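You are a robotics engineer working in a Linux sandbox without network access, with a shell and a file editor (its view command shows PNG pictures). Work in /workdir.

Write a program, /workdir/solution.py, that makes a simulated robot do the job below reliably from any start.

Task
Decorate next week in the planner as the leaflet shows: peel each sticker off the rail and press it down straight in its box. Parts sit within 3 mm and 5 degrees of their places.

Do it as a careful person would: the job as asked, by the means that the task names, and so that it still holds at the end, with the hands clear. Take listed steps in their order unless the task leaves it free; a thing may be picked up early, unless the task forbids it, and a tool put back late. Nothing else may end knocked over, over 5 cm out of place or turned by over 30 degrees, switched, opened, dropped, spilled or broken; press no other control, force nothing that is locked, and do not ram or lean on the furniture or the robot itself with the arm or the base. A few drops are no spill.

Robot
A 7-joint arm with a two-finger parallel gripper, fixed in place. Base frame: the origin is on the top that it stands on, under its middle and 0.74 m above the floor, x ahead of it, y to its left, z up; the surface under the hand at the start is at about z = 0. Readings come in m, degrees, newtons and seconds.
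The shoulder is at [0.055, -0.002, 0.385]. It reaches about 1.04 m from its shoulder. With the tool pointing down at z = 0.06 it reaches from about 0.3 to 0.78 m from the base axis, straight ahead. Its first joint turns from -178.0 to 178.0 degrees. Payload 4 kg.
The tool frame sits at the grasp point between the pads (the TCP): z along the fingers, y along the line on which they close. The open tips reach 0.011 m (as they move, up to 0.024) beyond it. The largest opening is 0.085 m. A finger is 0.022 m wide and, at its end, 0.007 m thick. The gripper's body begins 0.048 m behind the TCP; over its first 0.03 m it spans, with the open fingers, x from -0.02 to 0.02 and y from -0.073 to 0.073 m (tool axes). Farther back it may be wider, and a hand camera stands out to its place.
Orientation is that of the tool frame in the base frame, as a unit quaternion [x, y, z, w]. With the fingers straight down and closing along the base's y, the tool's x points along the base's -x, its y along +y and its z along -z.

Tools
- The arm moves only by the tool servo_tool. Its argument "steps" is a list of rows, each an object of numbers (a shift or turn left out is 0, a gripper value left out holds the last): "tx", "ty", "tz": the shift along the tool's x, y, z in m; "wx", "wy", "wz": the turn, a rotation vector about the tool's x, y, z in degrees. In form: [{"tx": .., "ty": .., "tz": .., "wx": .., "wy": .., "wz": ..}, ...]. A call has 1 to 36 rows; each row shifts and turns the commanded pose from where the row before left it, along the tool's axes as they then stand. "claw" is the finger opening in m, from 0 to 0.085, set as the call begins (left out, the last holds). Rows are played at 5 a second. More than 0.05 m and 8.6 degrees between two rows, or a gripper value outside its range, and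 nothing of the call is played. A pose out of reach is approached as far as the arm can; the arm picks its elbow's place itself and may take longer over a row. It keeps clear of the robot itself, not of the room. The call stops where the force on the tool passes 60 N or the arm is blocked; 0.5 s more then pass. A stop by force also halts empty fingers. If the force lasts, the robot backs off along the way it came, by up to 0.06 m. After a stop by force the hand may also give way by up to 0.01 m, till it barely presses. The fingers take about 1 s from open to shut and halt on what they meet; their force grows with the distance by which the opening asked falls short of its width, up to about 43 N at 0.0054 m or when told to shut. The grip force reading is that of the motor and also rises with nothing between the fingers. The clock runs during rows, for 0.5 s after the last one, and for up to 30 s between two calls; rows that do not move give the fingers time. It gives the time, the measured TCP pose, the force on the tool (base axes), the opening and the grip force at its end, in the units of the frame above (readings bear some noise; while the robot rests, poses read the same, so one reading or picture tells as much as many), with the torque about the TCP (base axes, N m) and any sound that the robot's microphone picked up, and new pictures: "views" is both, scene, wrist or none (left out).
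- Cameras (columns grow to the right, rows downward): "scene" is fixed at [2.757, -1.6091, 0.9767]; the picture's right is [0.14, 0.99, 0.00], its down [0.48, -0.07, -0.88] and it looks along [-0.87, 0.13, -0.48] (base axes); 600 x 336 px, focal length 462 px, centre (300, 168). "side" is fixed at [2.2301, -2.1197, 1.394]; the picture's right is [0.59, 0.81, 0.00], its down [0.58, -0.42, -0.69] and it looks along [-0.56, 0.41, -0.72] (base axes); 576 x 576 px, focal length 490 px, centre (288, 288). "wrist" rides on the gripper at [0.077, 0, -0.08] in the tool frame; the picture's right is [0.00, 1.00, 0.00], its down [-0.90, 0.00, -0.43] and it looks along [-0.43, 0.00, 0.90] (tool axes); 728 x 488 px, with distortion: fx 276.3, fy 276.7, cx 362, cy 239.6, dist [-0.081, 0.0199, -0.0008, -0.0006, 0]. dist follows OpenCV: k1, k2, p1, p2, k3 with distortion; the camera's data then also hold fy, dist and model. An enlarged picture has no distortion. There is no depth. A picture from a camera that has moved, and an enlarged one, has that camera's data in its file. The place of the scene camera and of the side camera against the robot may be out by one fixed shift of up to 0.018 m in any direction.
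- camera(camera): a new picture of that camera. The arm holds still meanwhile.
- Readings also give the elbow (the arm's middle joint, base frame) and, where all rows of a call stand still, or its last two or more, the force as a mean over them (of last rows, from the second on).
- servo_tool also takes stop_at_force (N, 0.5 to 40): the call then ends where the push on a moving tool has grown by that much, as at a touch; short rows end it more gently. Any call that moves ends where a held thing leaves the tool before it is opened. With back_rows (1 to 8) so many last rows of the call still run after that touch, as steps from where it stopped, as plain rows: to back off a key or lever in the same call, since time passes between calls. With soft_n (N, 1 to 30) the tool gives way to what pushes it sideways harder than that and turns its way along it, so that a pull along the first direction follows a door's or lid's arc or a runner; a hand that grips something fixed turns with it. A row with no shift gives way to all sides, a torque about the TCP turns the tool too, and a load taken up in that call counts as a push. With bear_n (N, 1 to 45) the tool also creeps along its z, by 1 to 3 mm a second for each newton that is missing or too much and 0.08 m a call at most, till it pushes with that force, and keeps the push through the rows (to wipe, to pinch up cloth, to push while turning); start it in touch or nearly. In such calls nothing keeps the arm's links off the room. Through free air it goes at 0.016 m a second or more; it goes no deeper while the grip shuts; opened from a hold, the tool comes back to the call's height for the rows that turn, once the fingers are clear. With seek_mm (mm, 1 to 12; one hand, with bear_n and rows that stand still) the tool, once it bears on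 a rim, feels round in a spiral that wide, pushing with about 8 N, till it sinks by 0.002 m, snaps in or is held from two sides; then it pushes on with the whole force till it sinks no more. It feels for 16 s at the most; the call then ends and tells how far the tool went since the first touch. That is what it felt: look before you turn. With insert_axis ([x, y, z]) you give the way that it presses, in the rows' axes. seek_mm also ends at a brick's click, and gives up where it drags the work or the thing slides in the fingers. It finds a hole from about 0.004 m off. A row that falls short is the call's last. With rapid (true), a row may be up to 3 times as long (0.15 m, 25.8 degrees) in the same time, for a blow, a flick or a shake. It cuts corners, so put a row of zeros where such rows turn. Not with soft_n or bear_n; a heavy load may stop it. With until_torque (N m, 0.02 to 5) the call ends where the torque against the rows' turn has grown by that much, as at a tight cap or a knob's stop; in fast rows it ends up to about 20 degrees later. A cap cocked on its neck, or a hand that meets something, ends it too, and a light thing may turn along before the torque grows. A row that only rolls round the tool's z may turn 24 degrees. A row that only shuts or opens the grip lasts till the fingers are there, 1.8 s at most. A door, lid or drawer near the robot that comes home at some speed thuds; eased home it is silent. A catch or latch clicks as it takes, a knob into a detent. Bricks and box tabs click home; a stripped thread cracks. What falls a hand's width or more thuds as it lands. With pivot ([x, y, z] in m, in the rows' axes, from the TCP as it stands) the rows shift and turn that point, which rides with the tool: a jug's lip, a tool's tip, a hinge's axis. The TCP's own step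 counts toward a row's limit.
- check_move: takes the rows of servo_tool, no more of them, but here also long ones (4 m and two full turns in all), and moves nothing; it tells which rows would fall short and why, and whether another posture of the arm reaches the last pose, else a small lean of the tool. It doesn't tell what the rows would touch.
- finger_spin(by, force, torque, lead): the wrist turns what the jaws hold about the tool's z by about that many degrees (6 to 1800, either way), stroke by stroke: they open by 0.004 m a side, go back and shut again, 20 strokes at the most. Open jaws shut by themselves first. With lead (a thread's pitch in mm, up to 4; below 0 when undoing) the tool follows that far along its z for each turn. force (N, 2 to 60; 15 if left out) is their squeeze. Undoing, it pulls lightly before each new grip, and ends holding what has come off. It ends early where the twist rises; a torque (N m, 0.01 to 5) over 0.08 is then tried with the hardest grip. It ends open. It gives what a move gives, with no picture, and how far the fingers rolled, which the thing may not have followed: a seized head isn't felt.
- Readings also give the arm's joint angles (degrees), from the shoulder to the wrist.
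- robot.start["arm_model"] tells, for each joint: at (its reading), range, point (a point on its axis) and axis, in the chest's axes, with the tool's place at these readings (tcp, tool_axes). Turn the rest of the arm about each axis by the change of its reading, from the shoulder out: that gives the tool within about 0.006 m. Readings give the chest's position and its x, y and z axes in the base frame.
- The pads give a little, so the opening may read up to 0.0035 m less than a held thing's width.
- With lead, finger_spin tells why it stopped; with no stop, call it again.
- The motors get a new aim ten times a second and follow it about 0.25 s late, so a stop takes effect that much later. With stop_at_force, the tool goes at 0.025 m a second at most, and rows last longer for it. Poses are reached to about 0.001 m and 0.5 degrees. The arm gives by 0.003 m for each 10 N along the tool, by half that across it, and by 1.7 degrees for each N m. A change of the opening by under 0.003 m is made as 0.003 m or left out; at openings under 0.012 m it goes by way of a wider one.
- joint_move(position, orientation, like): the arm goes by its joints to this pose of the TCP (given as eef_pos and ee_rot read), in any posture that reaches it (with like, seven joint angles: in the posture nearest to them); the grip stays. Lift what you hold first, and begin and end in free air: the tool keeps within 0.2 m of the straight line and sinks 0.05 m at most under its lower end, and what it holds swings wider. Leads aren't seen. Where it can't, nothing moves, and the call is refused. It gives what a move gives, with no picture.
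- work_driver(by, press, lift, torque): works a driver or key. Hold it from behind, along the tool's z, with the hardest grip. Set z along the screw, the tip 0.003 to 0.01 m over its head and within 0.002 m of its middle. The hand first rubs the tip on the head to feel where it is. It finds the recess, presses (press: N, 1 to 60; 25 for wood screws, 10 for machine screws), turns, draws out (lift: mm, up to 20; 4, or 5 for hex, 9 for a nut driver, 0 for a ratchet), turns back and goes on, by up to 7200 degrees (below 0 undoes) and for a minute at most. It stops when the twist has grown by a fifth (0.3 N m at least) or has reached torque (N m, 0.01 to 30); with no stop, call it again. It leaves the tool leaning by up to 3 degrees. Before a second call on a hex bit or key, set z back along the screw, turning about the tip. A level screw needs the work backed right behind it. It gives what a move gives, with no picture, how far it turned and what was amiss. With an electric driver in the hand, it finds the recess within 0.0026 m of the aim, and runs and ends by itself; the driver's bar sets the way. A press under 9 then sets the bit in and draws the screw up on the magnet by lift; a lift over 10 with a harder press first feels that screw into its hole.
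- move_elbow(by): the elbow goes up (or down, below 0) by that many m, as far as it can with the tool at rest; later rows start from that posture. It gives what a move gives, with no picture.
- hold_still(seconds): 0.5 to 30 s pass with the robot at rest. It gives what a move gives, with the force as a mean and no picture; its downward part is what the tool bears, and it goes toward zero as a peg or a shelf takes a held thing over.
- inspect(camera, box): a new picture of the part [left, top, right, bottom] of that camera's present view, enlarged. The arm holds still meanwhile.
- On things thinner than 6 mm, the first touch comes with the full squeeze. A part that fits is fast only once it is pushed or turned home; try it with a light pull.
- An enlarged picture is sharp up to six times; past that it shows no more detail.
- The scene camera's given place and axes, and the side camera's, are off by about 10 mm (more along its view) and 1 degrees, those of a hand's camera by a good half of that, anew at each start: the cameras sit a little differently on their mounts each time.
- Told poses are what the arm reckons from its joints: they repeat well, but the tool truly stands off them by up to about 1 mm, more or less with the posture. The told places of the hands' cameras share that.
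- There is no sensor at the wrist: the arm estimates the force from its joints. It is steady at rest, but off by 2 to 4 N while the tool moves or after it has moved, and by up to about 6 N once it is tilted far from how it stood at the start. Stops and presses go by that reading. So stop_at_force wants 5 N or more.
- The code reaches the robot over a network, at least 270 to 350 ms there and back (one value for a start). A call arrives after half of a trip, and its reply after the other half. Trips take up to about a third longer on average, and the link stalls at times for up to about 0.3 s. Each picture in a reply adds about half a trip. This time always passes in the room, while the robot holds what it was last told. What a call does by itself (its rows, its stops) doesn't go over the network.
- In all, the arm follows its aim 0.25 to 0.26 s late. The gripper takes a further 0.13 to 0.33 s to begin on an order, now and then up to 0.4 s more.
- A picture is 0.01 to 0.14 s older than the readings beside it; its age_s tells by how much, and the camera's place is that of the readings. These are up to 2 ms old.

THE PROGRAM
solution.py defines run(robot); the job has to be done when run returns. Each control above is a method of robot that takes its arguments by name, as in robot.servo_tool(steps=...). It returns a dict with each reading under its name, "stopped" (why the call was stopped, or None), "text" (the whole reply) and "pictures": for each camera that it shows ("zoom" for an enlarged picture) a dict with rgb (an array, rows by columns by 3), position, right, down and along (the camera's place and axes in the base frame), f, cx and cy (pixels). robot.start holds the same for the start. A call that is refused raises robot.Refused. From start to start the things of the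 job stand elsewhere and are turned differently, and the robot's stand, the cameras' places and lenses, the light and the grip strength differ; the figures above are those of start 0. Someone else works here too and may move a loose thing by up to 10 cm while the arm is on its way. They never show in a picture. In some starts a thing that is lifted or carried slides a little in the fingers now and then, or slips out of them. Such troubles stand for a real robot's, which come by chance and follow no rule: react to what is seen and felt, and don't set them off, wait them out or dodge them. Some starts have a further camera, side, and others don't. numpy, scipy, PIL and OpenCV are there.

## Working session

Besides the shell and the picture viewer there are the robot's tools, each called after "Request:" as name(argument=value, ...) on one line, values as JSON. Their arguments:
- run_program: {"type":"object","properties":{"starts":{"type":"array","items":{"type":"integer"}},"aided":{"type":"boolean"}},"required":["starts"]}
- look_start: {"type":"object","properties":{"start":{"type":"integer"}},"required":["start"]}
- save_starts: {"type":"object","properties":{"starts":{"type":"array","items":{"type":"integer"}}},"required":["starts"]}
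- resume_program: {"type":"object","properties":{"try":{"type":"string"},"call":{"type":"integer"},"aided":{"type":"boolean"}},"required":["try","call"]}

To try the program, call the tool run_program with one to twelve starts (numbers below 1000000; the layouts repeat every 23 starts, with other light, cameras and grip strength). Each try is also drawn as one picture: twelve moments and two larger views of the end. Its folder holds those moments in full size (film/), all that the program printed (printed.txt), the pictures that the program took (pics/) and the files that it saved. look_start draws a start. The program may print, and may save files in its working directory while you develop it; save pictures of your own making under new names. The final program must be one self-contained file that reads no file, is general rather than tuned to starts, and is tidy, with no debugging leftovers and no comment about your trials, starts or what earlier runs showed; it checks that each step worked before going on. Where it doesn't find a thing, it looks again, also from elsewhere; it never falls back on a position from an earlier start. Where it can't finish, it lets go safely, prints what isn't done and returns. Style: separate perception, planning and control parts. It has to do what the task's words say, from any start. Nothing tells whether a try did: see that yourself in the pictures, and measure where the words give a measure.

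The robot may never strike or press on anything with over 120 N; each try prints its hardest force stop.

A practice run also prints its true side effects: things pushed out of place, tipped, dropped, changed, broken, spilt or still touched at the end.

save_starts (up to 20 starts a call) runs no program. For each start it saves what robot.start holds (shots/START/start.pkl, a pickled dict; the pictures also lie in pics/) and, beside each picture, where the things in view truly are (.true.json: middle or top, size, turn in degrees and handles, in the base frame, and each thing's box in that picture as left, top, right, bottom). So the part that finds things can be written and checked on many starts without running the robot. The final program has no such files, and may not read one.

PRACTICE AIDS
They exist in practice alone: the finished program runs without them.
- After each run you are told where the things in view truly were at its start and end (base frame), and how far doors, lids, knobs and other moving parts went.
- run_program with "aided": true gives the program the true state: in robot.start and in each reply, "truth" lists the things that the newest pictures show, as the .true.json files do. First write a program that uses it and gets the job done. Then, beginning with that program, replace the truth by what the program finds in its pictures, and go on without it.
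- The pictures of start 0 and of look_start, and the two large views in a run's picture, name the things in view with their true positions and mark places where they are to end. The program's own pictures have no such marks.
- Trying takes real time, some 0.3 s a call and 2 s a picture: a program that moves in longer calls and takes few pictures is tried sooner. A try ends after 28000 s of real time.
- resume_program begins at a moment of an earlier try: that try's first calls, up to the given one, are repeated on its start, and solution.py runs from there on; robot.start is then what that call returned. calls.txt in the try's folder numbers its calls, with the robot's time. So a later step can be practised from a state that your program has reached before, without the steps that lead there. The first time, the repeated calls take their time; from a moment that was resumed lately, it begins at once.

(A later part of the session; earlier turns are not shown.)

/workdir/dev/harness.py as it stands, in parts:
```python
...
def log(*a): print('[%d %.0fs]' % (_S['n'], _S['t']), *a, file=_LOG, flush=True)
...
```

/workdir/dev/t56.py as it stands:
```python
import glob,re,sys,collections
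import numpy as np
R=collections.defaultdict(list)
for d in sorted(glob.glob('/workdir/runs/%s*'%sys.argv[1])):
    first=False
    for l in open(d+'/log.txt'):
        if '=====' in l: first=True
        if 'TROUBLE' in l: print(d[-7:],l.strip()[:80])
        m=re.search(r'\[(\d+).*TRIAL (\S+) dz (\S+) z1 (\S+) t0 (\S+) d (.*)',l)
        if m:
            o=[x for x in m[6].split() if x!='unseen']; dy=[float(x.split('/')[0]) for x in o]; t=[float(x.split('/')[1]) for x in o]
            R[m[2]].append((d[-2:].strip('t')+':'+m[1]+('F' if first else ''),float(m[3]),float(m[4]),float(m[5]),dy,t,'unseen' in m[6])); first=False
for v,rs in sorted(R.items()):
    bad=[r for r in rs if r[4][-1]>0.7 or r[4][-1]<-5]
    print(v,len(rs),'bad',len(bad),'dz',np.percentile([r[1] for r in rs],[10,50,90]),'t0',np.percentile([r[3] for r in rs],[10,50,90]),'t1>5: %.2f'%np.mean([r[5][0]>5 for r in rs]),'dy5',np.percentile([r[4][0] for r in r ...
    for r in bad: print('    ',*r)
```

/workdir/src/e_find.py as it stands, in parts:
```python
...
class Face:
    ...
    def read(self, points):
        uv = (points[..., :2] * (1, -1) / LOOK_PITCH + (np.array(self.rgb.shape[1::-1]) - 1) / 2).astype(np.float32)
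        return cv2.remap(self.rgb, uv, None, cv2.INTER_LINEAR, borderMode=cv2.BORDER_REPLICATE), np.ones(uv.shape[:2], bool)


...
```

```bash
cd /workdir; cat dev/t86.py; python3 dev/t86.py 029 2>&1 | tail -30; python3 dev/t86.py 034 046 050 051 2>&1 | tail -40; cat tmp/exp33.py; python3 dev/t56.py 033 | tail -20; python3 dev/t56.py 032 | tail -20
```

```text
import glob,re,sys,collections,numpy as np
for run in sys.argv[1:]:
  rel=[]
  for d in sorted(glob.glob('/workdir/runs/%s*'%run)):
    cur=None
    for l in open(d+'/log.txt'):
        if '=====' in l: name=l.split()[3]
        m=re.search(r'\] plan (\S+) side \S+ tilts \d+/(\d+)',l)
        if m: plan=m[1]+'/'+m[2]
        m=re.search(r'\] slope (\S+)',l)
        if m and cur and 'P' in cur: cur['P'][3]=float(m[1])
        m=re.search(r'\] (seat(\d+)|lies) \S+ \((\S+) (\S+) \S+ \| (\S+)\) a(\d+)',l)
        if not m: continue
        t=re.search(r'\) t(\d+) ',l); lag=re.search(r'lag (\S+)',l)
        k='L' if m[1]=='lies' else 'S' if int(m[2])<2 else 'O' if int(m[2])<8 else 'P'
        x,y=float(m[3]),float(m[4]); h=int(plan.split('/')[0]); f={0:y,90:-x,-90:x}[h]
        e=[f,float(m[5]),int(m[6]),float(t[1]) if t else np.nan,float(lag[1]) if lag else np.nan]
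        if k=='S': cur=dict(id=d[14:]+' '+name+' '+plan,S=e); rel.append(cur)
        elif cur and k not in cur: cur[k]=e
  print('##',run,'opened',sum('O' in r for r in rel),'parted',sum('P' in r for r in rel),'left',sum('L' in r and 'P' in r for r in rel))
  for a,b in ('SO','OP','PL'):
    R=[r for r in rel if a in r and b in r and min(r[a][2],r[b][2])>40]; J=[r for r in R if abs(r[b][0]-r[a][0])>1.6]
    print('  ',a,b,len(J),'/',len(R),' '.join('%+.1f(t%.0f>%.0f%s)'%(r[b][0]-r[a][0],r[a][3],r[b][3],'w' if ' 0/' not in r['id'] else '') for r in J)[:330])
  R=[r for r in rel if 'P' in r and 'L' in r]; print('   t at P before leaving',collections.Counter('0' if r['P'][3]<3 else 'mid' if r['P'][3]<12 else 'up' if r['P'][3]>=12 else '?' for r in R))
## 029 opened 58 parted 55 left 54
   S O 4 / 57 +3.5(t0>13) +3.2(t1>13) +6.0(t0>15) -3.5(t2>0)
   O P 1 / 49 +3.8(t0>12)
   P L 0 / 49 
   t at P before leaving Counter({'mid': 34, 'up': 13, '0': 7})
## 034 opened 72 parted 69 left 68
   S O 3 / 72 +2.3(t1>0) +4.6(t0>0w) -1.7(t3>0)
   O P 1 / 63 +1.7(t0>11)
   P L 1 / 63 +2.3(t0>1)
   t at P before leaving Counter({'0': 36, 'up': 22, 'mid': 10})
## 046 opened 23 parted 24 left 24
   S O 1 / 23 -2.7(t0>0)
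   O P 0 / 23 
   P L 0 / 24 
   t at P before leaving Counter({'0': 15, 'up': 7, 'mid': 2})
## 050 opened 102 parted 99 left 78
   S O 3 / 102 +1.7(tnan>nanw) +1.7(tnan>nan) -1.8(tnan>nan)
   O P 1 / 93 +2.8(tnan>nan)
   P L 2 / 74 +2.5(t-2>nan) +4.6(t-1>nan)
   t at P before leaving Counter({'0': 33, 'up': 32, '?': 13})
## 051 opened 20 parted 19 left 13
   S O 0 / 20 
   O P 1 / 17 +3.3(tnan>nan)
   P L 0 / 11 
   t at P before leaving Counter({'0': 7, 'up': 5, '?': 1})
import random
_keep = keep
def keep(v, tag, **k):
    pass
VARS = ['A', 'H', 'L', 'LL', 'P']
import copy
def tr(sticker):
    t = true_of(sticker)
    return (inverse(_S['job'].page @ sticker.box.place) @ level(*t['centre'], t['yaw']))[:3, 3] * 1000, t['tilt']
def hold_of(hold, v):
    h = copy.copy(hold)
    if v == 'LL': h.grip = shift(0, -0.002, 0) @ hold.grip
    return h
def one(job, sticker, hold0, place, v, nxt):
    hand, hold = job.hand, hold_of(hold0, v)
    tilt = {'L': 56, 'LL': 47}.get(v, 68)
    give = 0.005 if v == 'H' else 0.0018
    seat = hold.seating(place, tilt)
    for spare in (0.0017, 0.0037, 0.0057, 0.0077):
        deep = shift(z=-give - spare) @ seat[-1]
        hand._follow(hold.rolling(place, tilt)[4:] + seat + [deep, deep] if spare < 0.002 else [deep, deep], 0.005)
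        if hand.pose[2, 3] - deep[2, 3] > give: break
    dz = hand.pose[2, 3] - seat[-1][2, 3]
    e0 = job.measure(sticker, hold.lying)
    p0, t0 = tr(sticker)
    z0 = hand.pose[2, 3]
    if v == 'P': hand._play([shift(z=-0.002) @ hand.aim] + [shift(z=-0.004) @ hand.aim] * 2, claw=hold.LOOSE)
    else: hand.grip(hold.LOOSE)
    z1, F = hand.pose[2, 3], hand.reading['wrist_force'][2]
    hand.look()
    p, t = tr(sticker)
    log('TRIAL', v, 'dz %.1f z1 %.1f t0 %g' % (dz * 1000, (z1 - z0) * 1000, t0), 'd', '%.1f/%g' % (p[1] - p0[1], t))
    lift = min(hold.piece * np.sin(np.radians(t)) * 1.3, 0.0055)
    hand._follow([hold_of(hold0, nxt).pose(place, tilt, 0, lift)] * 2, 0.004)
    true_place = inverse(job.page) @ place @ inverse(between(np.eye(4), e0, 0.6))
    hand.grip(0.0)
    hand._follow([p for p in seat[::-1] + hold.rolling(place, tilt)[:3:-1] if p[2, 3] > hand.pose[2, 3]], 0.004)
    if hand.opening < 0.0002: raise Trouble('gone')
    return job.page @ true_place
def decorate(job):
    job.survey()
    hand = job.hand
    rng = random.Random(int(abs(hand.posture[0]) * 1000))
    order = [s for n in ('yellow', 'red', 'teal', 'green', 'blue', 'pink', 'brown') for s in job.on_rail if s.box and _NAMES[s.box.name] == n]
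    todo = ['A']
    for sticker in order:
        plan = plan_sticker(job.room(without=sticker), hand.posture, job.rail @ sticker.place, job.page @ sticker.box.place, plans_for(TALL, holds_for(TALL)))
        if plan is None or abs(plan.hold.skew) > 31 or plan.lay_tilt != 68: continue
        try:
            plan = job.peel(sticker, [])
            hold, tilt = plan.hold, 68
            hand.move([hold.hanging(job.page @ sticker.box.place, tilt, 0.08)], 0.045)
            job.track(hand.look(), sticker)
            place = job.page @ sticker.box.place @ inverse(hold.slack(plan.pick_tilt))
            hand.move([hold.hanging(place, tilt, 0.006)] + hold.rolling(place, tilt)[:1])
            hand.move(hold.rolling(place, tilt)[:5], 0.006)
            while _time.time() - _S['t0'] < 3000:
                if len(todo) < 2:
                    more = list(VARS); rng.shuffle(more); todo += more
                place = one(job, sticker, hold, place, todo[0], todo[1]); todo.pop(0)
                if apart(place, job.page @ sticker.box.place)[1] > 5:  # turned in the grip: take another
                    hand.move(hold.rolling(place, tilt)[4:] + hold.seating(place, tilt), 0.005); hand.grip(0.013)
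                    hand.move(hold.leaving(place, tilt), 0.004)
                    raise Trouble('turned')
            hand.grip(0.0); hand.rise(0.15)
            return
        except job.failures as t:
            hand.grip(0.0); hand.rise(0.15)
            if hand.opening >= 0.0002 or _time.time() - _S['t0'] > 2600: return
            job.on_page.append(sticker)
            job.get_bearings()
Job.decorate = decorate
H 58 bad 1 dz [-4.5  -4.15 -0.57] t0 [0. 0. 2.] t1>5: 0.28 dy5 [-1.4  -1.   -0.67]
     6:387 -0.6 1.4 7.0 [3.0] [11.0] False
L 56 bad 7 dz [-2.7  -1.55  0.3 ] t0 [0.  1.  5.5] t1>5: 0.57 dy5 [-1.4  -0.35  1.  ]
     16:68 0.3 -0.2 1.0 [1.0] [13.0] False
     3:50 -0.2 -0.2 0.0 [1.0] [13.0] False
     3:109 -2.3 0.4 0.0 [1.0] [8.0] False
     3:314 0.2 -0.2 0.0 [1.0] [9.0] False
     3:411 -1.5 0.2 0.0 [1.0] [10.0] False
     6:171 0.2 -0.1 0.0 [1.0] [13.0] False
     6:380 -0.3 -0.1 5.0 [1.1] [14.0] False
LL 56 bad 5 dz [-2.7  -1.45  1.4 ] t0 [0.  0.5 7.5] t1>5: 0.50 dy5 [-1.  -0.7  0. ]
     1:57 -0.0 0.0 0.0 [7.0] [0.0] False
     16:82 -0.9 0.2 0.0 [1.0] [11.0] False
     16:245 -1.2 0.2 2.0 [1.0] [11.0] False
     18:338 -1.3 0.5 0.0 [1.4] [14.0] False
     6:96 -2.0 0.3 0.0 [1.0] [8.0] False
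P 57 bad 3 dz [-4.3  -1.4   0.68] t0 [0. 0. 0.] t1>5: 0.05 dy5 [-2.04 -1.    0.  ]
     16:159 -4.1 -0.1 0.0 [1.9] [0.0] False
     16:374 -4.1 -0.2 0.0 [1.0] [0.0] False
     16:383 -4.2 -0.2 0.0 [1.8] [1.0] False
     3:354 -2.3 -0.7 6.0 [1.0] [10.0] False
     39:215 0.1 2.1 8.0 [2.1] [18.0] False
     4:49F 1.0 2.2 4.0 [2.2] [15.0] False
C 56 bad 9 dz [-3.6  -0.8   1.25] t0 [ 5.5 11.  16. ] t1>5: 0.91 dy5 [-1.95 -1.    0.9 ]
     1:87 0.1 2.5 10.0 [0.9] [17.0] False
     18:465 -0.3 3.0 14.0 [0.9] [19.0] False
     22:211 0.9 4.1 10.0 [0.9] [25.0] False
     3:60 -1.2 1.6 9.0 [0.9] [17.0] False
     3:391 0.4 3.7 5.0 [47.4] [1.0] True
     39:164 -0.1 3.4 11.0 [1.2] [21.0] False
     39:245 -0.6 3.1 21.0 [1.0] [25.0] False
     39:352 -2.4 1.2 12.0 [0.9] [18.0] False
     4:62 2.2 5.7 9.0 [-0.2, 2.7] [21.0, 5.0] False
E 26 bad 6 dz [-3.  -1.1  0.9] t0 [0.  0.  4.5] t1>5: 0.46 dy5 [-1.7 -0.8  1.1]
     3:96 0.2 -0.9 2.0 [1.0] [13.0] False
     3:146 -0.4 -0.5 0.0 [1.2] [11.0] False
     3:342 -4.1 -4.1 0.0 [1.1] [6.0] False
     39:225 0.6 0.6 6.0 [1.1] [16.0] False
     4:351 1.8 3.2 6.0 [1.4] [16.0] False
     6:187 -0.6 0.3 0.0 [0.9] [15.0] False
```

```bash
cd /workdir; ls runs/051_start1152/pics | tail -30; cat runs/051_start1152/mycalls.txt | sed -n 33,44p | cut -c1-170; head -30 runs/051_start1152/log.txt | cut -c1-150
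```

```text
025_wrist.json
025_wrist.png
027_wrist.json
027_wrist.png
030_wrist.json
030_wrist.png
032_wrist.json
032_wrist.png
041_wrist.json
041_wrist.png
042_zoom.json
042_zoom.png
046_wrist.json
046_wrist.png
048_wrist.json
048_wrist.png
059_wrist.json
059_wrist.png
062_wrist.json
062_wrist.png
064_wrist.json
064_wrist.png
067_wrist.json
067_wrist.png
069_wrist.json
069_wrist.png
072_wrist.json
072_wrist.png
074_wrist.json
074_wrist.png
33 joint_move 0 sim 77.7 at 102.1 took 4.5 cpu 11.0 [0.0269, 0.2673, 0.1562] [-0.4, -0.5, -1.8] 0.0852 
34 servo_tool 1 sim 79.2 at 106.6 took 1.7 cpu 11.0 [0.027, 0.2695, 0.1562] [-0.6, -0.8, -1.6] 0.0348 
35 camera 0 sim 79.2 at 108.3 took 1.6 cpu 11.0 None None None 
36 servo_tool 5 sim 82.5 at 109.9 took 2.6 cpu 11.0 [0.0272, 0.2689, 0.1062] [-0.2, 0.2, -0.9] 0.0348 
37 camera 0 sim 82.5 at 112.5 took 1.6 cpu 11.0 None None None 
38 servo_tool 3 sim 84.4 at 114.1 took 1.4 cpu 11.1 [0.0173, 0.2786, 0.1062] [-0.9, -0.7, -0.8] 0.0348 
39 servo_tool 3 sim 86.5 at 115.5 took 1.9 cpu 11.1 [0.0175, 0.2785, 0.1062] [-1.1, -0.5, -0.6] 0.0 
40 servo_tool 17 sim 90.8 at 117.5 took 3.6 cpu 11.1 [0.0075, 0.288, 0.1575] [-0.5, -1.2, -1.8] 0.0 
41 servo_tool 3 sim 92.1 at 121.1 took 1.8 cpu 11.1 [0.0086, 0.2878, 0.2002] [-0.8, -0.9, -0.6] 0.0 
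42 joint_move 0 sim 95.4 at 122.9 took 3.4 cpu 11.2 [0.3475, 0.4901, 0.2522] [-1.0, 3.0, 0.7] 0.0 
43 joint_move 0 sim 98.5 at 126.3 took 3.1 cpu 11.2 [0.4696, 0.4337, 0.3557] [-0.3, 2.1, 0.0] 0.0 
44 joint_move 0 sim 101.6 at 129.3 took 4.0 cpu 11.2 [0.3116, 0.4248, 0.4357] [-1.0, -0.3, -0.2] 0.0 
[1 2s] guess 0.82 (331.4 336.3 20.0 | 48.0)
[1 2s] guess 0.84 (336.6 411.2 20.0 | 42.0)
[1 2s] guess 0.88 (327.8 404.1 20.0 | 48.0)
[3 5s] guess 0.91 (335.9 395.2 20.0 | 42.0)
[3 5s]  planner (338.2 397.9 23.5 | 44.0) 123
[3 5s] spot (338.2 397.9 23.5 | 44.0) true None
[14 28s]  planner (337.2 397.3 22.1 | 43.9) 137
[14 28s]  planner (339.5 400.7 20.9 | 43.9) 128
[14 28s]  planner (338.1 403.7 23.1 | 44.0) 101
[14 28s]  planner (335.2 396.6 21.0 | 43.9) 134
[14 28s]  planner (337.2 398.0 24.4 | 44.1) 142
[14 28s] calib [  1.54  -3.83   0.48   3.47   1.47 -17.62] (334.8 401.1 21.0 | 44.9) misfit 0.4
[14 28s]  planner (334.9 401.2 20.9 | 44.9) 137
[14 28s]  planner (334.8 401.3 21.0 | 44.9) 128
[14 28s]  planner (334.8 401.0 21.0 | 44.9) 101
[14 28s]  planner (334.7 401.2 20.9 | 44.9) 134
[14 28s]  planner (334.9 400.8 21.4 | 44.9) 142
[14 28s] calib [  1.54  -3.82   0.47   3.48   1.47 -17.59] (334.8 401.1 21.0 | 44.9) misfit 0.4
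[17 34s] guess 0.90 (330.7 402.7 20.0 | 42.0)
[17 34s]  planner (334.1 400.9 21.0 | 44.9) 129
[17 34s] spot (334.1 400.9 21.0 | 44.9) true None
[17 34s] rail at (0.1 -0.0 0.0 | -0.0) 0.91
[19 38s]  planner (334.6 401.0 21.1 | 44.9) 140
[21 42s] leaflet (-9.0 178.5 46.3 | -1.0) 0.74
[21 42s] read 10
[23 49s] rail -92.3/2.5/0.3 -31.5/2.7/-0.0 -315.8/2.3/0.3 -173.6/1.3/-0.0 89.2/2.3/-0.3 -255.0/2.0/0.3 29.5/2.5/-0.0
[23 49s] assign ['green', 'black', 'blue', 'purple', 'red', 'yellow', 'teal'] left ['TUE row 1', 'FRI row 1', 'MON-TUE strip']
[25 54s] rail 253.3/3.3/-0.0 171.8/1.7/-0.3 314.0/3.7/-0.9
[25 54s] assign ['green', 'black', 'blue', 'purple', 'red', 'yellow', 'teal', 'pink', 'orange', 'brown'] left []
[25 54s] ===== blue real 80
```

View /workdir/runs/051_start1152/film.png

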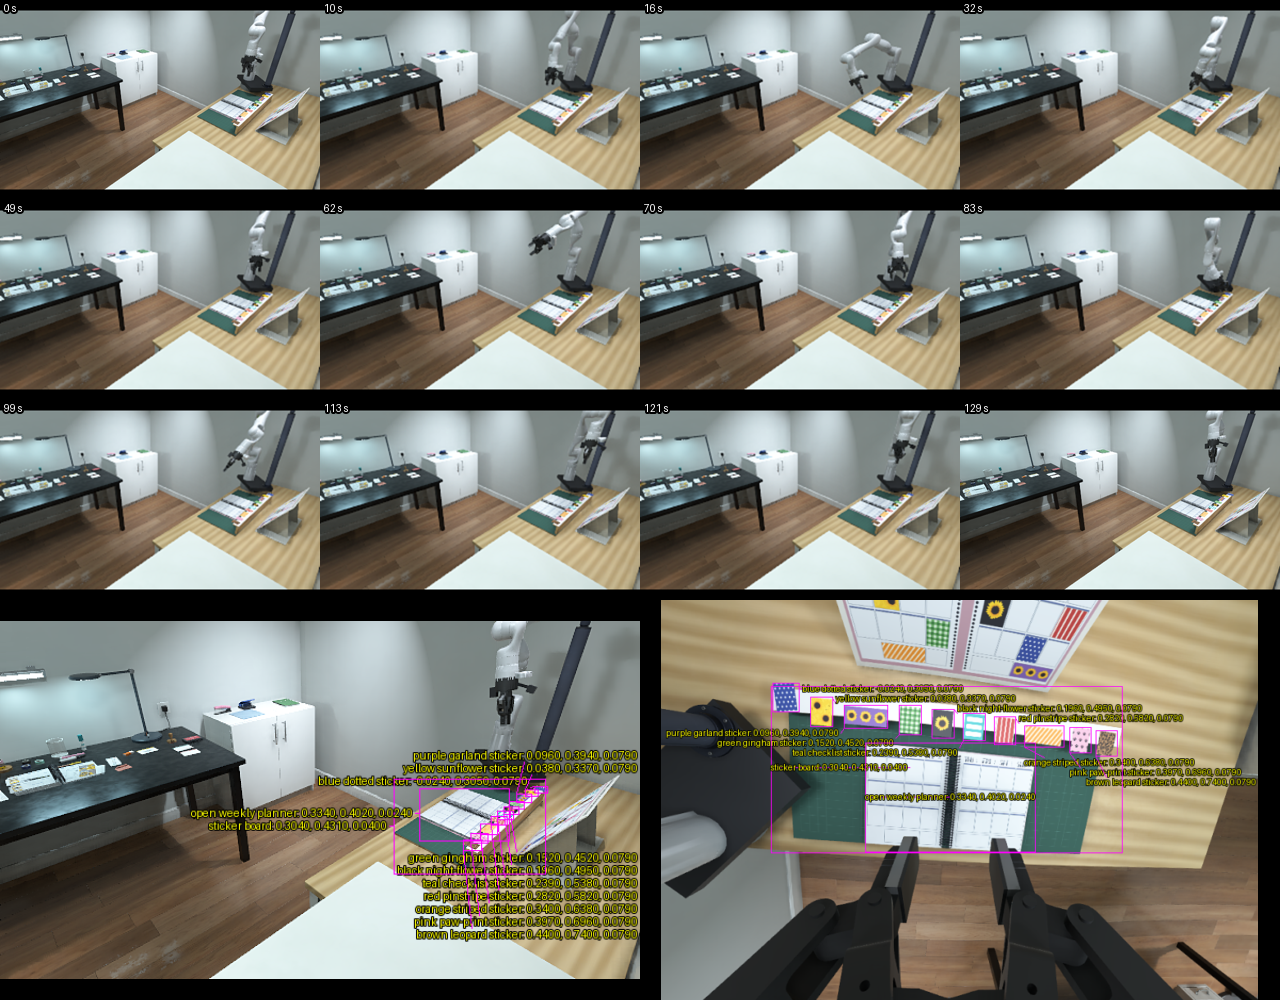

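```bash
cd /workdir; sed -n 1,150p src/e_find.py; python3 - <<'E'
import cv2,numpy as np
ims=[cv2.imread(f'runs/051_start1152/pics/{n}_wrist.png') for n in ('023','059','062','064','067','072')]
ims=[i if i is not None else np.zeros((488,728,3),np.uint8) for i in ims]
cv2.imwrite('pics/a.png',np.vstack([np.hstack(ims[:2]),np.hstack(ims[2:4]),np.hstack(ims[4:])]))
E
ls runs/051_start1152/pics | grep png | tr '\n' ' '
```

```text
def guess_planner(view, around, reach):
    """(score, frame) of the likeliest planner on its mat; the frame may be half a turn out."""
    planes = turned(shift(*around, PAGE_HEIGHT), range(0, 180, 6))
    return mat_pattern(0.012, (MAT_HALF_LENGTH - 0.03, PAGES_HALF[1] - 0.01)).find(view, planes, (reach, reach), 0.4)


def likely_planners(views, least_score):
    """Frames of what looks like the planner in front of the robot, the likeliest first."""
    guesses = [guess_planner(view, (0.4, 0.0), 0.7) for view in views if view]
    return [guess for score, guess in sorted(guesses, key=lambda item: -item[0]) if score > least_score]


def find_planner(view, guess, filled, reach=0.05, yaws=range(-6, 7)):
    """The planner's frame near a guess, with the marks that show it, or (None, None)."""
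    score, page = grid_pattern(filled).find(view, turned(guess, yaws), (reach, reach), 0.2)
    return fit_page(view, page, filled) if score > 0.55 else (None, None)


def spot_planner(view, around, filled):
    """The planner's frame wherever a view from above shows it, or None."""
    _, guess = guess_planner(view, around, 0.36)
    return find_planner(view, guess, filled, 0.05, [*range(-8, 9), *range(172, 189)])[0]


def track_planner(view, page, filled):
    """The planner's frame as a near view shows it, or None unless it lies about where it did."""
    def sharp(points):
        points = apply(page, points)
        return view.read(points)[1] & (view.slant_pixel_size(points) < 0.0014)

    _, rough = mat_pattern(0.004, np.add(PAGES_HALF, (0.05, 0.024)), filled).find(view, [page], (0.11, 0.11), 0.1)
    score, near = grid_pattern(filled, 0.001, sharp).find(view, turned(page, range(-3, 4)), (0.016, 0.016), 0.5)
    if score < 0.45 or apart(rough, page)[0] > 0.025:
        return None
    fitted, _ = fit_page(view, near, filled, (0.002, 0.0015))
    return near if fitted is None and score > 0.7 else fitted


def calibrate(all_marks, page):
    """The mount's error and the planner's frame that best explain several views, and the misfit in metres."""
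    def unpack(values):
        own = [nudge(part) for part in values[10:].reshape(-1, 6)]
        return nudge(values[:6]), level(*values[6:10]), own

    def misfit(values):
        error, planner, own = unpack(values)
        misses = [marks.misses(planner @ drift, error) / marks.spread for marks, drift in zip(all_marks, own)]
        drifts = values[10:].reshape(-1, 6) / ([0.0004] * 3 + [0.001] * 3)
        priors = [values[:6] / ([0.005] * 3 + [0.01] * 3), [(values[8] - PAGE_HEIGHT) / 0.0006], drifts.ravel()]
        return np.concatenate(misses + priors)

    start = np.r_[np.zeros(6), page[:2, 3], PAGE_HEIGHT, yaw_of(page), np.zeros(6 * len(all_marks))]
    scale = np.where(np.arange(len(start)) == 9, 0.1, 0.001)
    fit = least_squares(misfit, least_squares(misfit, start, x_scale=scale).x, x_scale=scale, loss="soft_l1")
    return fit.x[:6], unpack(fit.x)[1], float(np.abs(fit.x[10:].reshape(-1, 6)[:, :3]).max())


def learn_mount(mount, views, page):
    """Set the mount's error from views of the empty pages; return the planner's frame, or None if they disagree.
    Each round reads the views better than the one before."""
    for rounds_done in range(3):
        all_marks = [marks for view in views if (marks := find_planner(view, page, [])[1])]
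        if len(all_marks) < 3:
            break
        mount.values, page, misfit = calibrate(all_marks, page)
        if rounds_done and len(all_marks) > 3 and misfit < 0.002:
            return page
    mount.values = np.zeros(6)
    return None


LOOK_PITCH, LOOK_WHITE = 0.00025, 200.0
LEAST_SIGHT, SIGHT_FOR_TURN = 40e-6, 220e-6  # areas of a sticker that tell its place, and its turn too


def read_face(view, place, size, white):
    """A sticker's face in the view, scaled so that the given white reads as LOOK_WHITE."""
    rgb, shown = view.read(apply(place, plane_grid(size[0] / 2, size[1] / 2, LOOK_PITCH)))
    return rgb * (LOOK_WHITE / white), bool(shown.all())


def rail_pattern(pitch, part, describe):
    """The rail's white bar against the darker things around it; part(x, y) tells what of it to go by."""
    grid = plane_grid(RAIL_HALF_LENGTH + 0.03, RAIL_DEPTH / 2 + 0.015, pitch)
    bar = (np.abs(grid[..., :2]) < (RAIL_HALF_LENGTH, RAIL_DEPTH / 2)).all(-1, keepdims=True)
    rgb = np.where(bar, (210, 210, 210), (130, 130, 130)).astype(np.float32)
    return Pattern(cv2.GaussianBlur(rgb, (0, 0), 0.8), part(np.abs(grid[..., 0]), grid[..., 1]), pitch, describe)


def find_rail(view, guess):
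    """The rail's frame near a guess, or None unless the view shows both of its ends."""
    whole_bar = rail_pattern(0.004, lambda x, y: x >= 0, whiteness)
    far_edge = rail_pattern(0.001, lambda x, y: y > 0.011, whiter)
    far_corners = rail_pattern(0.001, lambda x, y: (y > 0.011) & (x > RAIL_HALF_LENGTH - 0.03), whiter)
    middle = guess @ shift(0, RAIL_DEPTH / 2)
    for pattern, yaws, reach, least_share, least_score in ((whole_bar, range(-20, 21), (0.13, 0.12), 0.6, 0.33),
                                                           (far_edge, np.arange(-2, 2.1, 0.2), (0.002, 0.012), 0.4, 0.6),
                                                           (far_corners, [0], (0.25, 0.001), 0.8, 0.62)):
        score, middle = pattern.find(view, turned(middle, yaws), reach, least_share)
        if score < least_score:
            return None
    return middle @ shift(0, -RAIL_DEPTH / 2)


def rail_white(view, place):
    """The colour of the bare rail behind a sticker."""
    rgb, _ = view.read(apply(place @ shift(0, 0.030), plane_grid(0.015, 0.001, 0.001)))
    return np.maximum(np.median(rgb, (0, 1)), 1)


def fit_outline(view, guess, size, reach):
    """The frame near a guess at which a rectangle of this size lies best on colour edges."""
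    def best(planes, reach, pitch):
        w, h = round(size[0] / 2 / pitch), round(size[1] / 2 / pitch)
        upright, across = np.zeros((2, 2 * h + 1, 2 * w + 1), np.float32)
        upright[:, [0, -1]], across[[0, -1]] = 1, 1
        grid, found = plane_grid(size[0] / 2 + reach, size[1] / 2 + reach, pitch), []
        for plane in planes:
            rgb, shown = view.read(apply(plane, grid))
            rise, run = (np.sqrt(np.linalg.norm(part, axis=-1)) * shown
                         for part in np.gradient(cv2.GaussianBlur(tone(rgb), (0, 0), 1.0), axis=(0, 1)))
            scores = (cv2.matchTemplate(run.astype(np.float32), upright, cv2.TM_CCORR)
                      + cv2.matchTemplate(rise.astype(np.float32), across, cv2.TM_CCORR))
            row, column = np.unravel_index(np.argmax(scores), scores.shape)
            x, y = column - (scores.shape[1] - 1) / 2, (scores.shape[0] - 1) / 2 - row
            found.append((scores[row, column], plane @ shift(x * pitch, y * pitch)))
        return max(found, key=lambda item: item[0])[1]

    rough = best(turned(guess, np.arange(-6, 6.1, 1.5)), reach, 0.0005)
    return best(turned(rough, np.arange(-1.2, 1.3, 0.3)), 0.001, 0.0002)


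def taken_spans(view, rail):
    """(middle, width) of the stretches of the rail that a sticker may take up: those where the rail is not white,
    and those that stand out white over its edge, as glare bleaches a pale sticker."""
    strip = plane_grid(RAIL_HALF_LENGTH - 0.005, 0.002, 0.001)
    (back, front, over, _), shown = zip(*(view.read(apply(rail @ shift(0, y), strip)) for y in (RAIL_DEPTH - 0.006, 0.010, -0.007, -0.022)))
    shown, bare = np.all(shown, (0, 1)), cv2.blur(tone(back), (15, 5)).mean(0)
    front, over = (np.linalg.norm(tone(rgb) - bare, axis=-1).mean(0) for rgb in (front, over))
    spans = []
    for taken in (front > 0.14, (front > 0.14) | (over < 0.2)):
        taken = cv2.morphologyEx(np.pad(taken & shown, 9).astype(np.uint8), cv2.MORPH_CLOSE, np.ones(9, np.uint8)).ravel()
        spans += [(strip[0, first:last, 0].mean(), (last - first) * 0.001) for first, last in np.flatnonzero(np.diff(taken)).reshape(-1, 2) - 8
                  if shown[max(first - 3, 0):last + 3].all()]
    return spans


def find_stickers(view, rail, known):
000_scene.png 000_side.png 000_wrist.png 003_wrist.png 006_wrist.png 011_wrist.png 013_wrist.png 016_wrist.png 018_wrist.png 022_wrist.png 025_wrist.png 027_wrist.png 030_wrist.png 032_wrist.png 041_wrist.png 042_zoom.png 046_wrist.png 048_wrist.png 059_wrist.png 062_wrist.png 064_wrist.png 067_wrist.png 069_wrist.png 072_wrist.png 074_wrist.png [ WARN:0@0.009] global loadsave.cpp:275 findDecoder imread_('runs/051_start1152/pics/023_wrist.png'): can't open/read file: check file path/integrity
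```

View /workdir/pics/a.png

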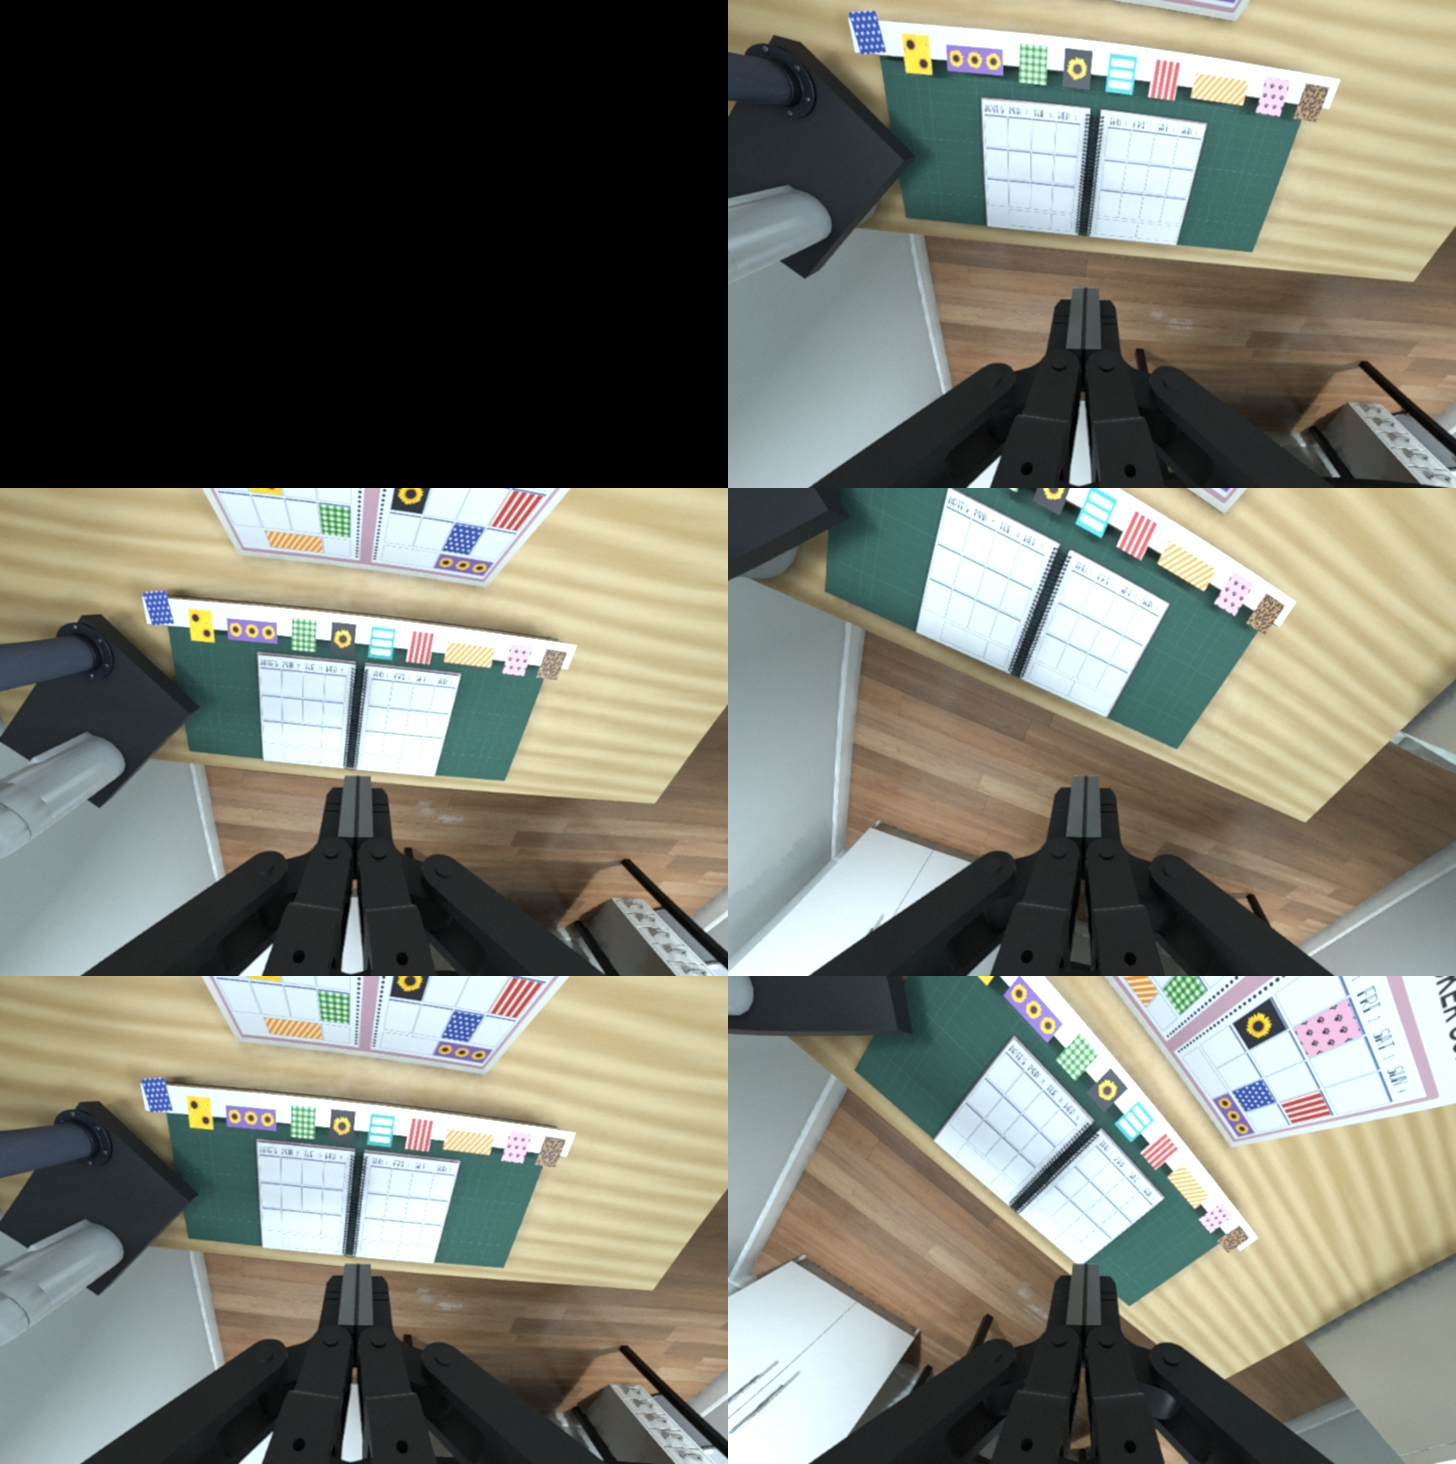

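```bash
cd /workdir; cat > tmp/st.py <<'E'
import glob,re,collections
R=collections.defaultdict(list)
for d in sorted(glob.glob('runs/0[2-5]*')):
    try: T=open(d+'/log.txt').read()
    except: continue
    for p in T.split('=====')[1:]:
        m=re.search(r'plan (-?\d+)/(-?\d+) side (\S+) tilts (\d+)/(\d+)',p)
        if not m or m[4] in('35',): continue
        s=re.search(r'seat0 \S+ \((\S+) (\S+) .*?lag (\S+)',p)
        R[m[4]].append('%s %s %s/%s/%s: %s'%(d[5:].replace('_start',':'),p.split()[0],m[1],m[2],m[3],'EMPTY' if 'are empty' in p else s and ','.join(s.groups())))
for k in R: print(k,len(R[k])); print('  '+'\n  '.join(R[k][-22:]))
E
python3 tmp/st.py; ls runs | grep 041; head -5 runs/051_start1152/calls.txt | cut -c1-300
```

```text
26 11
  022:16 blue 0/-19/-1: None
  022:16 blue 0/-19/-1: None
  022:16 blue 0/-19/-1: None
  022:16 blue 0/-19/-1: None
  030:22 orange 90/14/1: -2.7,-1.0,0.5
  030:39 blue 0/-21/-1: 1.7,0.0,0.3
  034:46020 purple -90/-14/-1: 1.2,-0.2,0.1
  050:1206 purple -90/-14/-1: 0.7,-0.8,-0.4
  050:1239 purple -90/-14/-1: 0.7,-0.5,-0.4
  050:1279 orange 90/14/1: -0.7,0.0,-0.1
  050:1324 purple -90/-14/-1: -1.0,-0.3,-0.0
18 4
  022:5 purple -90/-14/1: None
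  028:16 blue 0/-18/-1: 0.0,1.3,4.2
  029:16 blue 0/-18/-1: 0.0,0.0,4.0
  042:62 blue 0/-18/-1: 1.3,-0.7,-0.2
45 4
  025:1 black 0/-8/-1: None
  030:4 brown 0/60/1: 1.3,-2.2,0.8
  030:42 brown 0/60/1: -1.0,-0.2,0.8
  050:1191 brown 0/15/1: None
55 12
  028:18 blue 0/-21/-1: None
  028:2 blue 0/-18/-1: -0.5,0.3,5.1
  029:2 blue 0/-18/-1: 0.5,0.2,5.2
  030:18 blue 0/-21/-1: -0.7,0.5,-0.1
  042:393 blue 0/-18/-1: 1.3,-0.7,1.6
  042:41 blue 0/-21/-1: -0.3,-0.3,1.8
  042:48 blue 0/-18/-1: 0.8,-5.5,0.6
  042:64 blue 0/-18/-1: 0.0,-5.2,0.6
  050:1152 blue 0/-18/-1: 0.2,-3.2,1.6
  050:1191 blue 0/-18/-1: 0.6,-3.8,0.1
  051:1152 blue 0/-18/-1: EMPTY
  051:1191 blue 0/-18/-1: 1.2,0.5,2.0
1 1.9 s servo_tool
2 5.0 s joint_move
3 5.3 s camera
4 10.1 s joint_move
5 10.4 s camera
```

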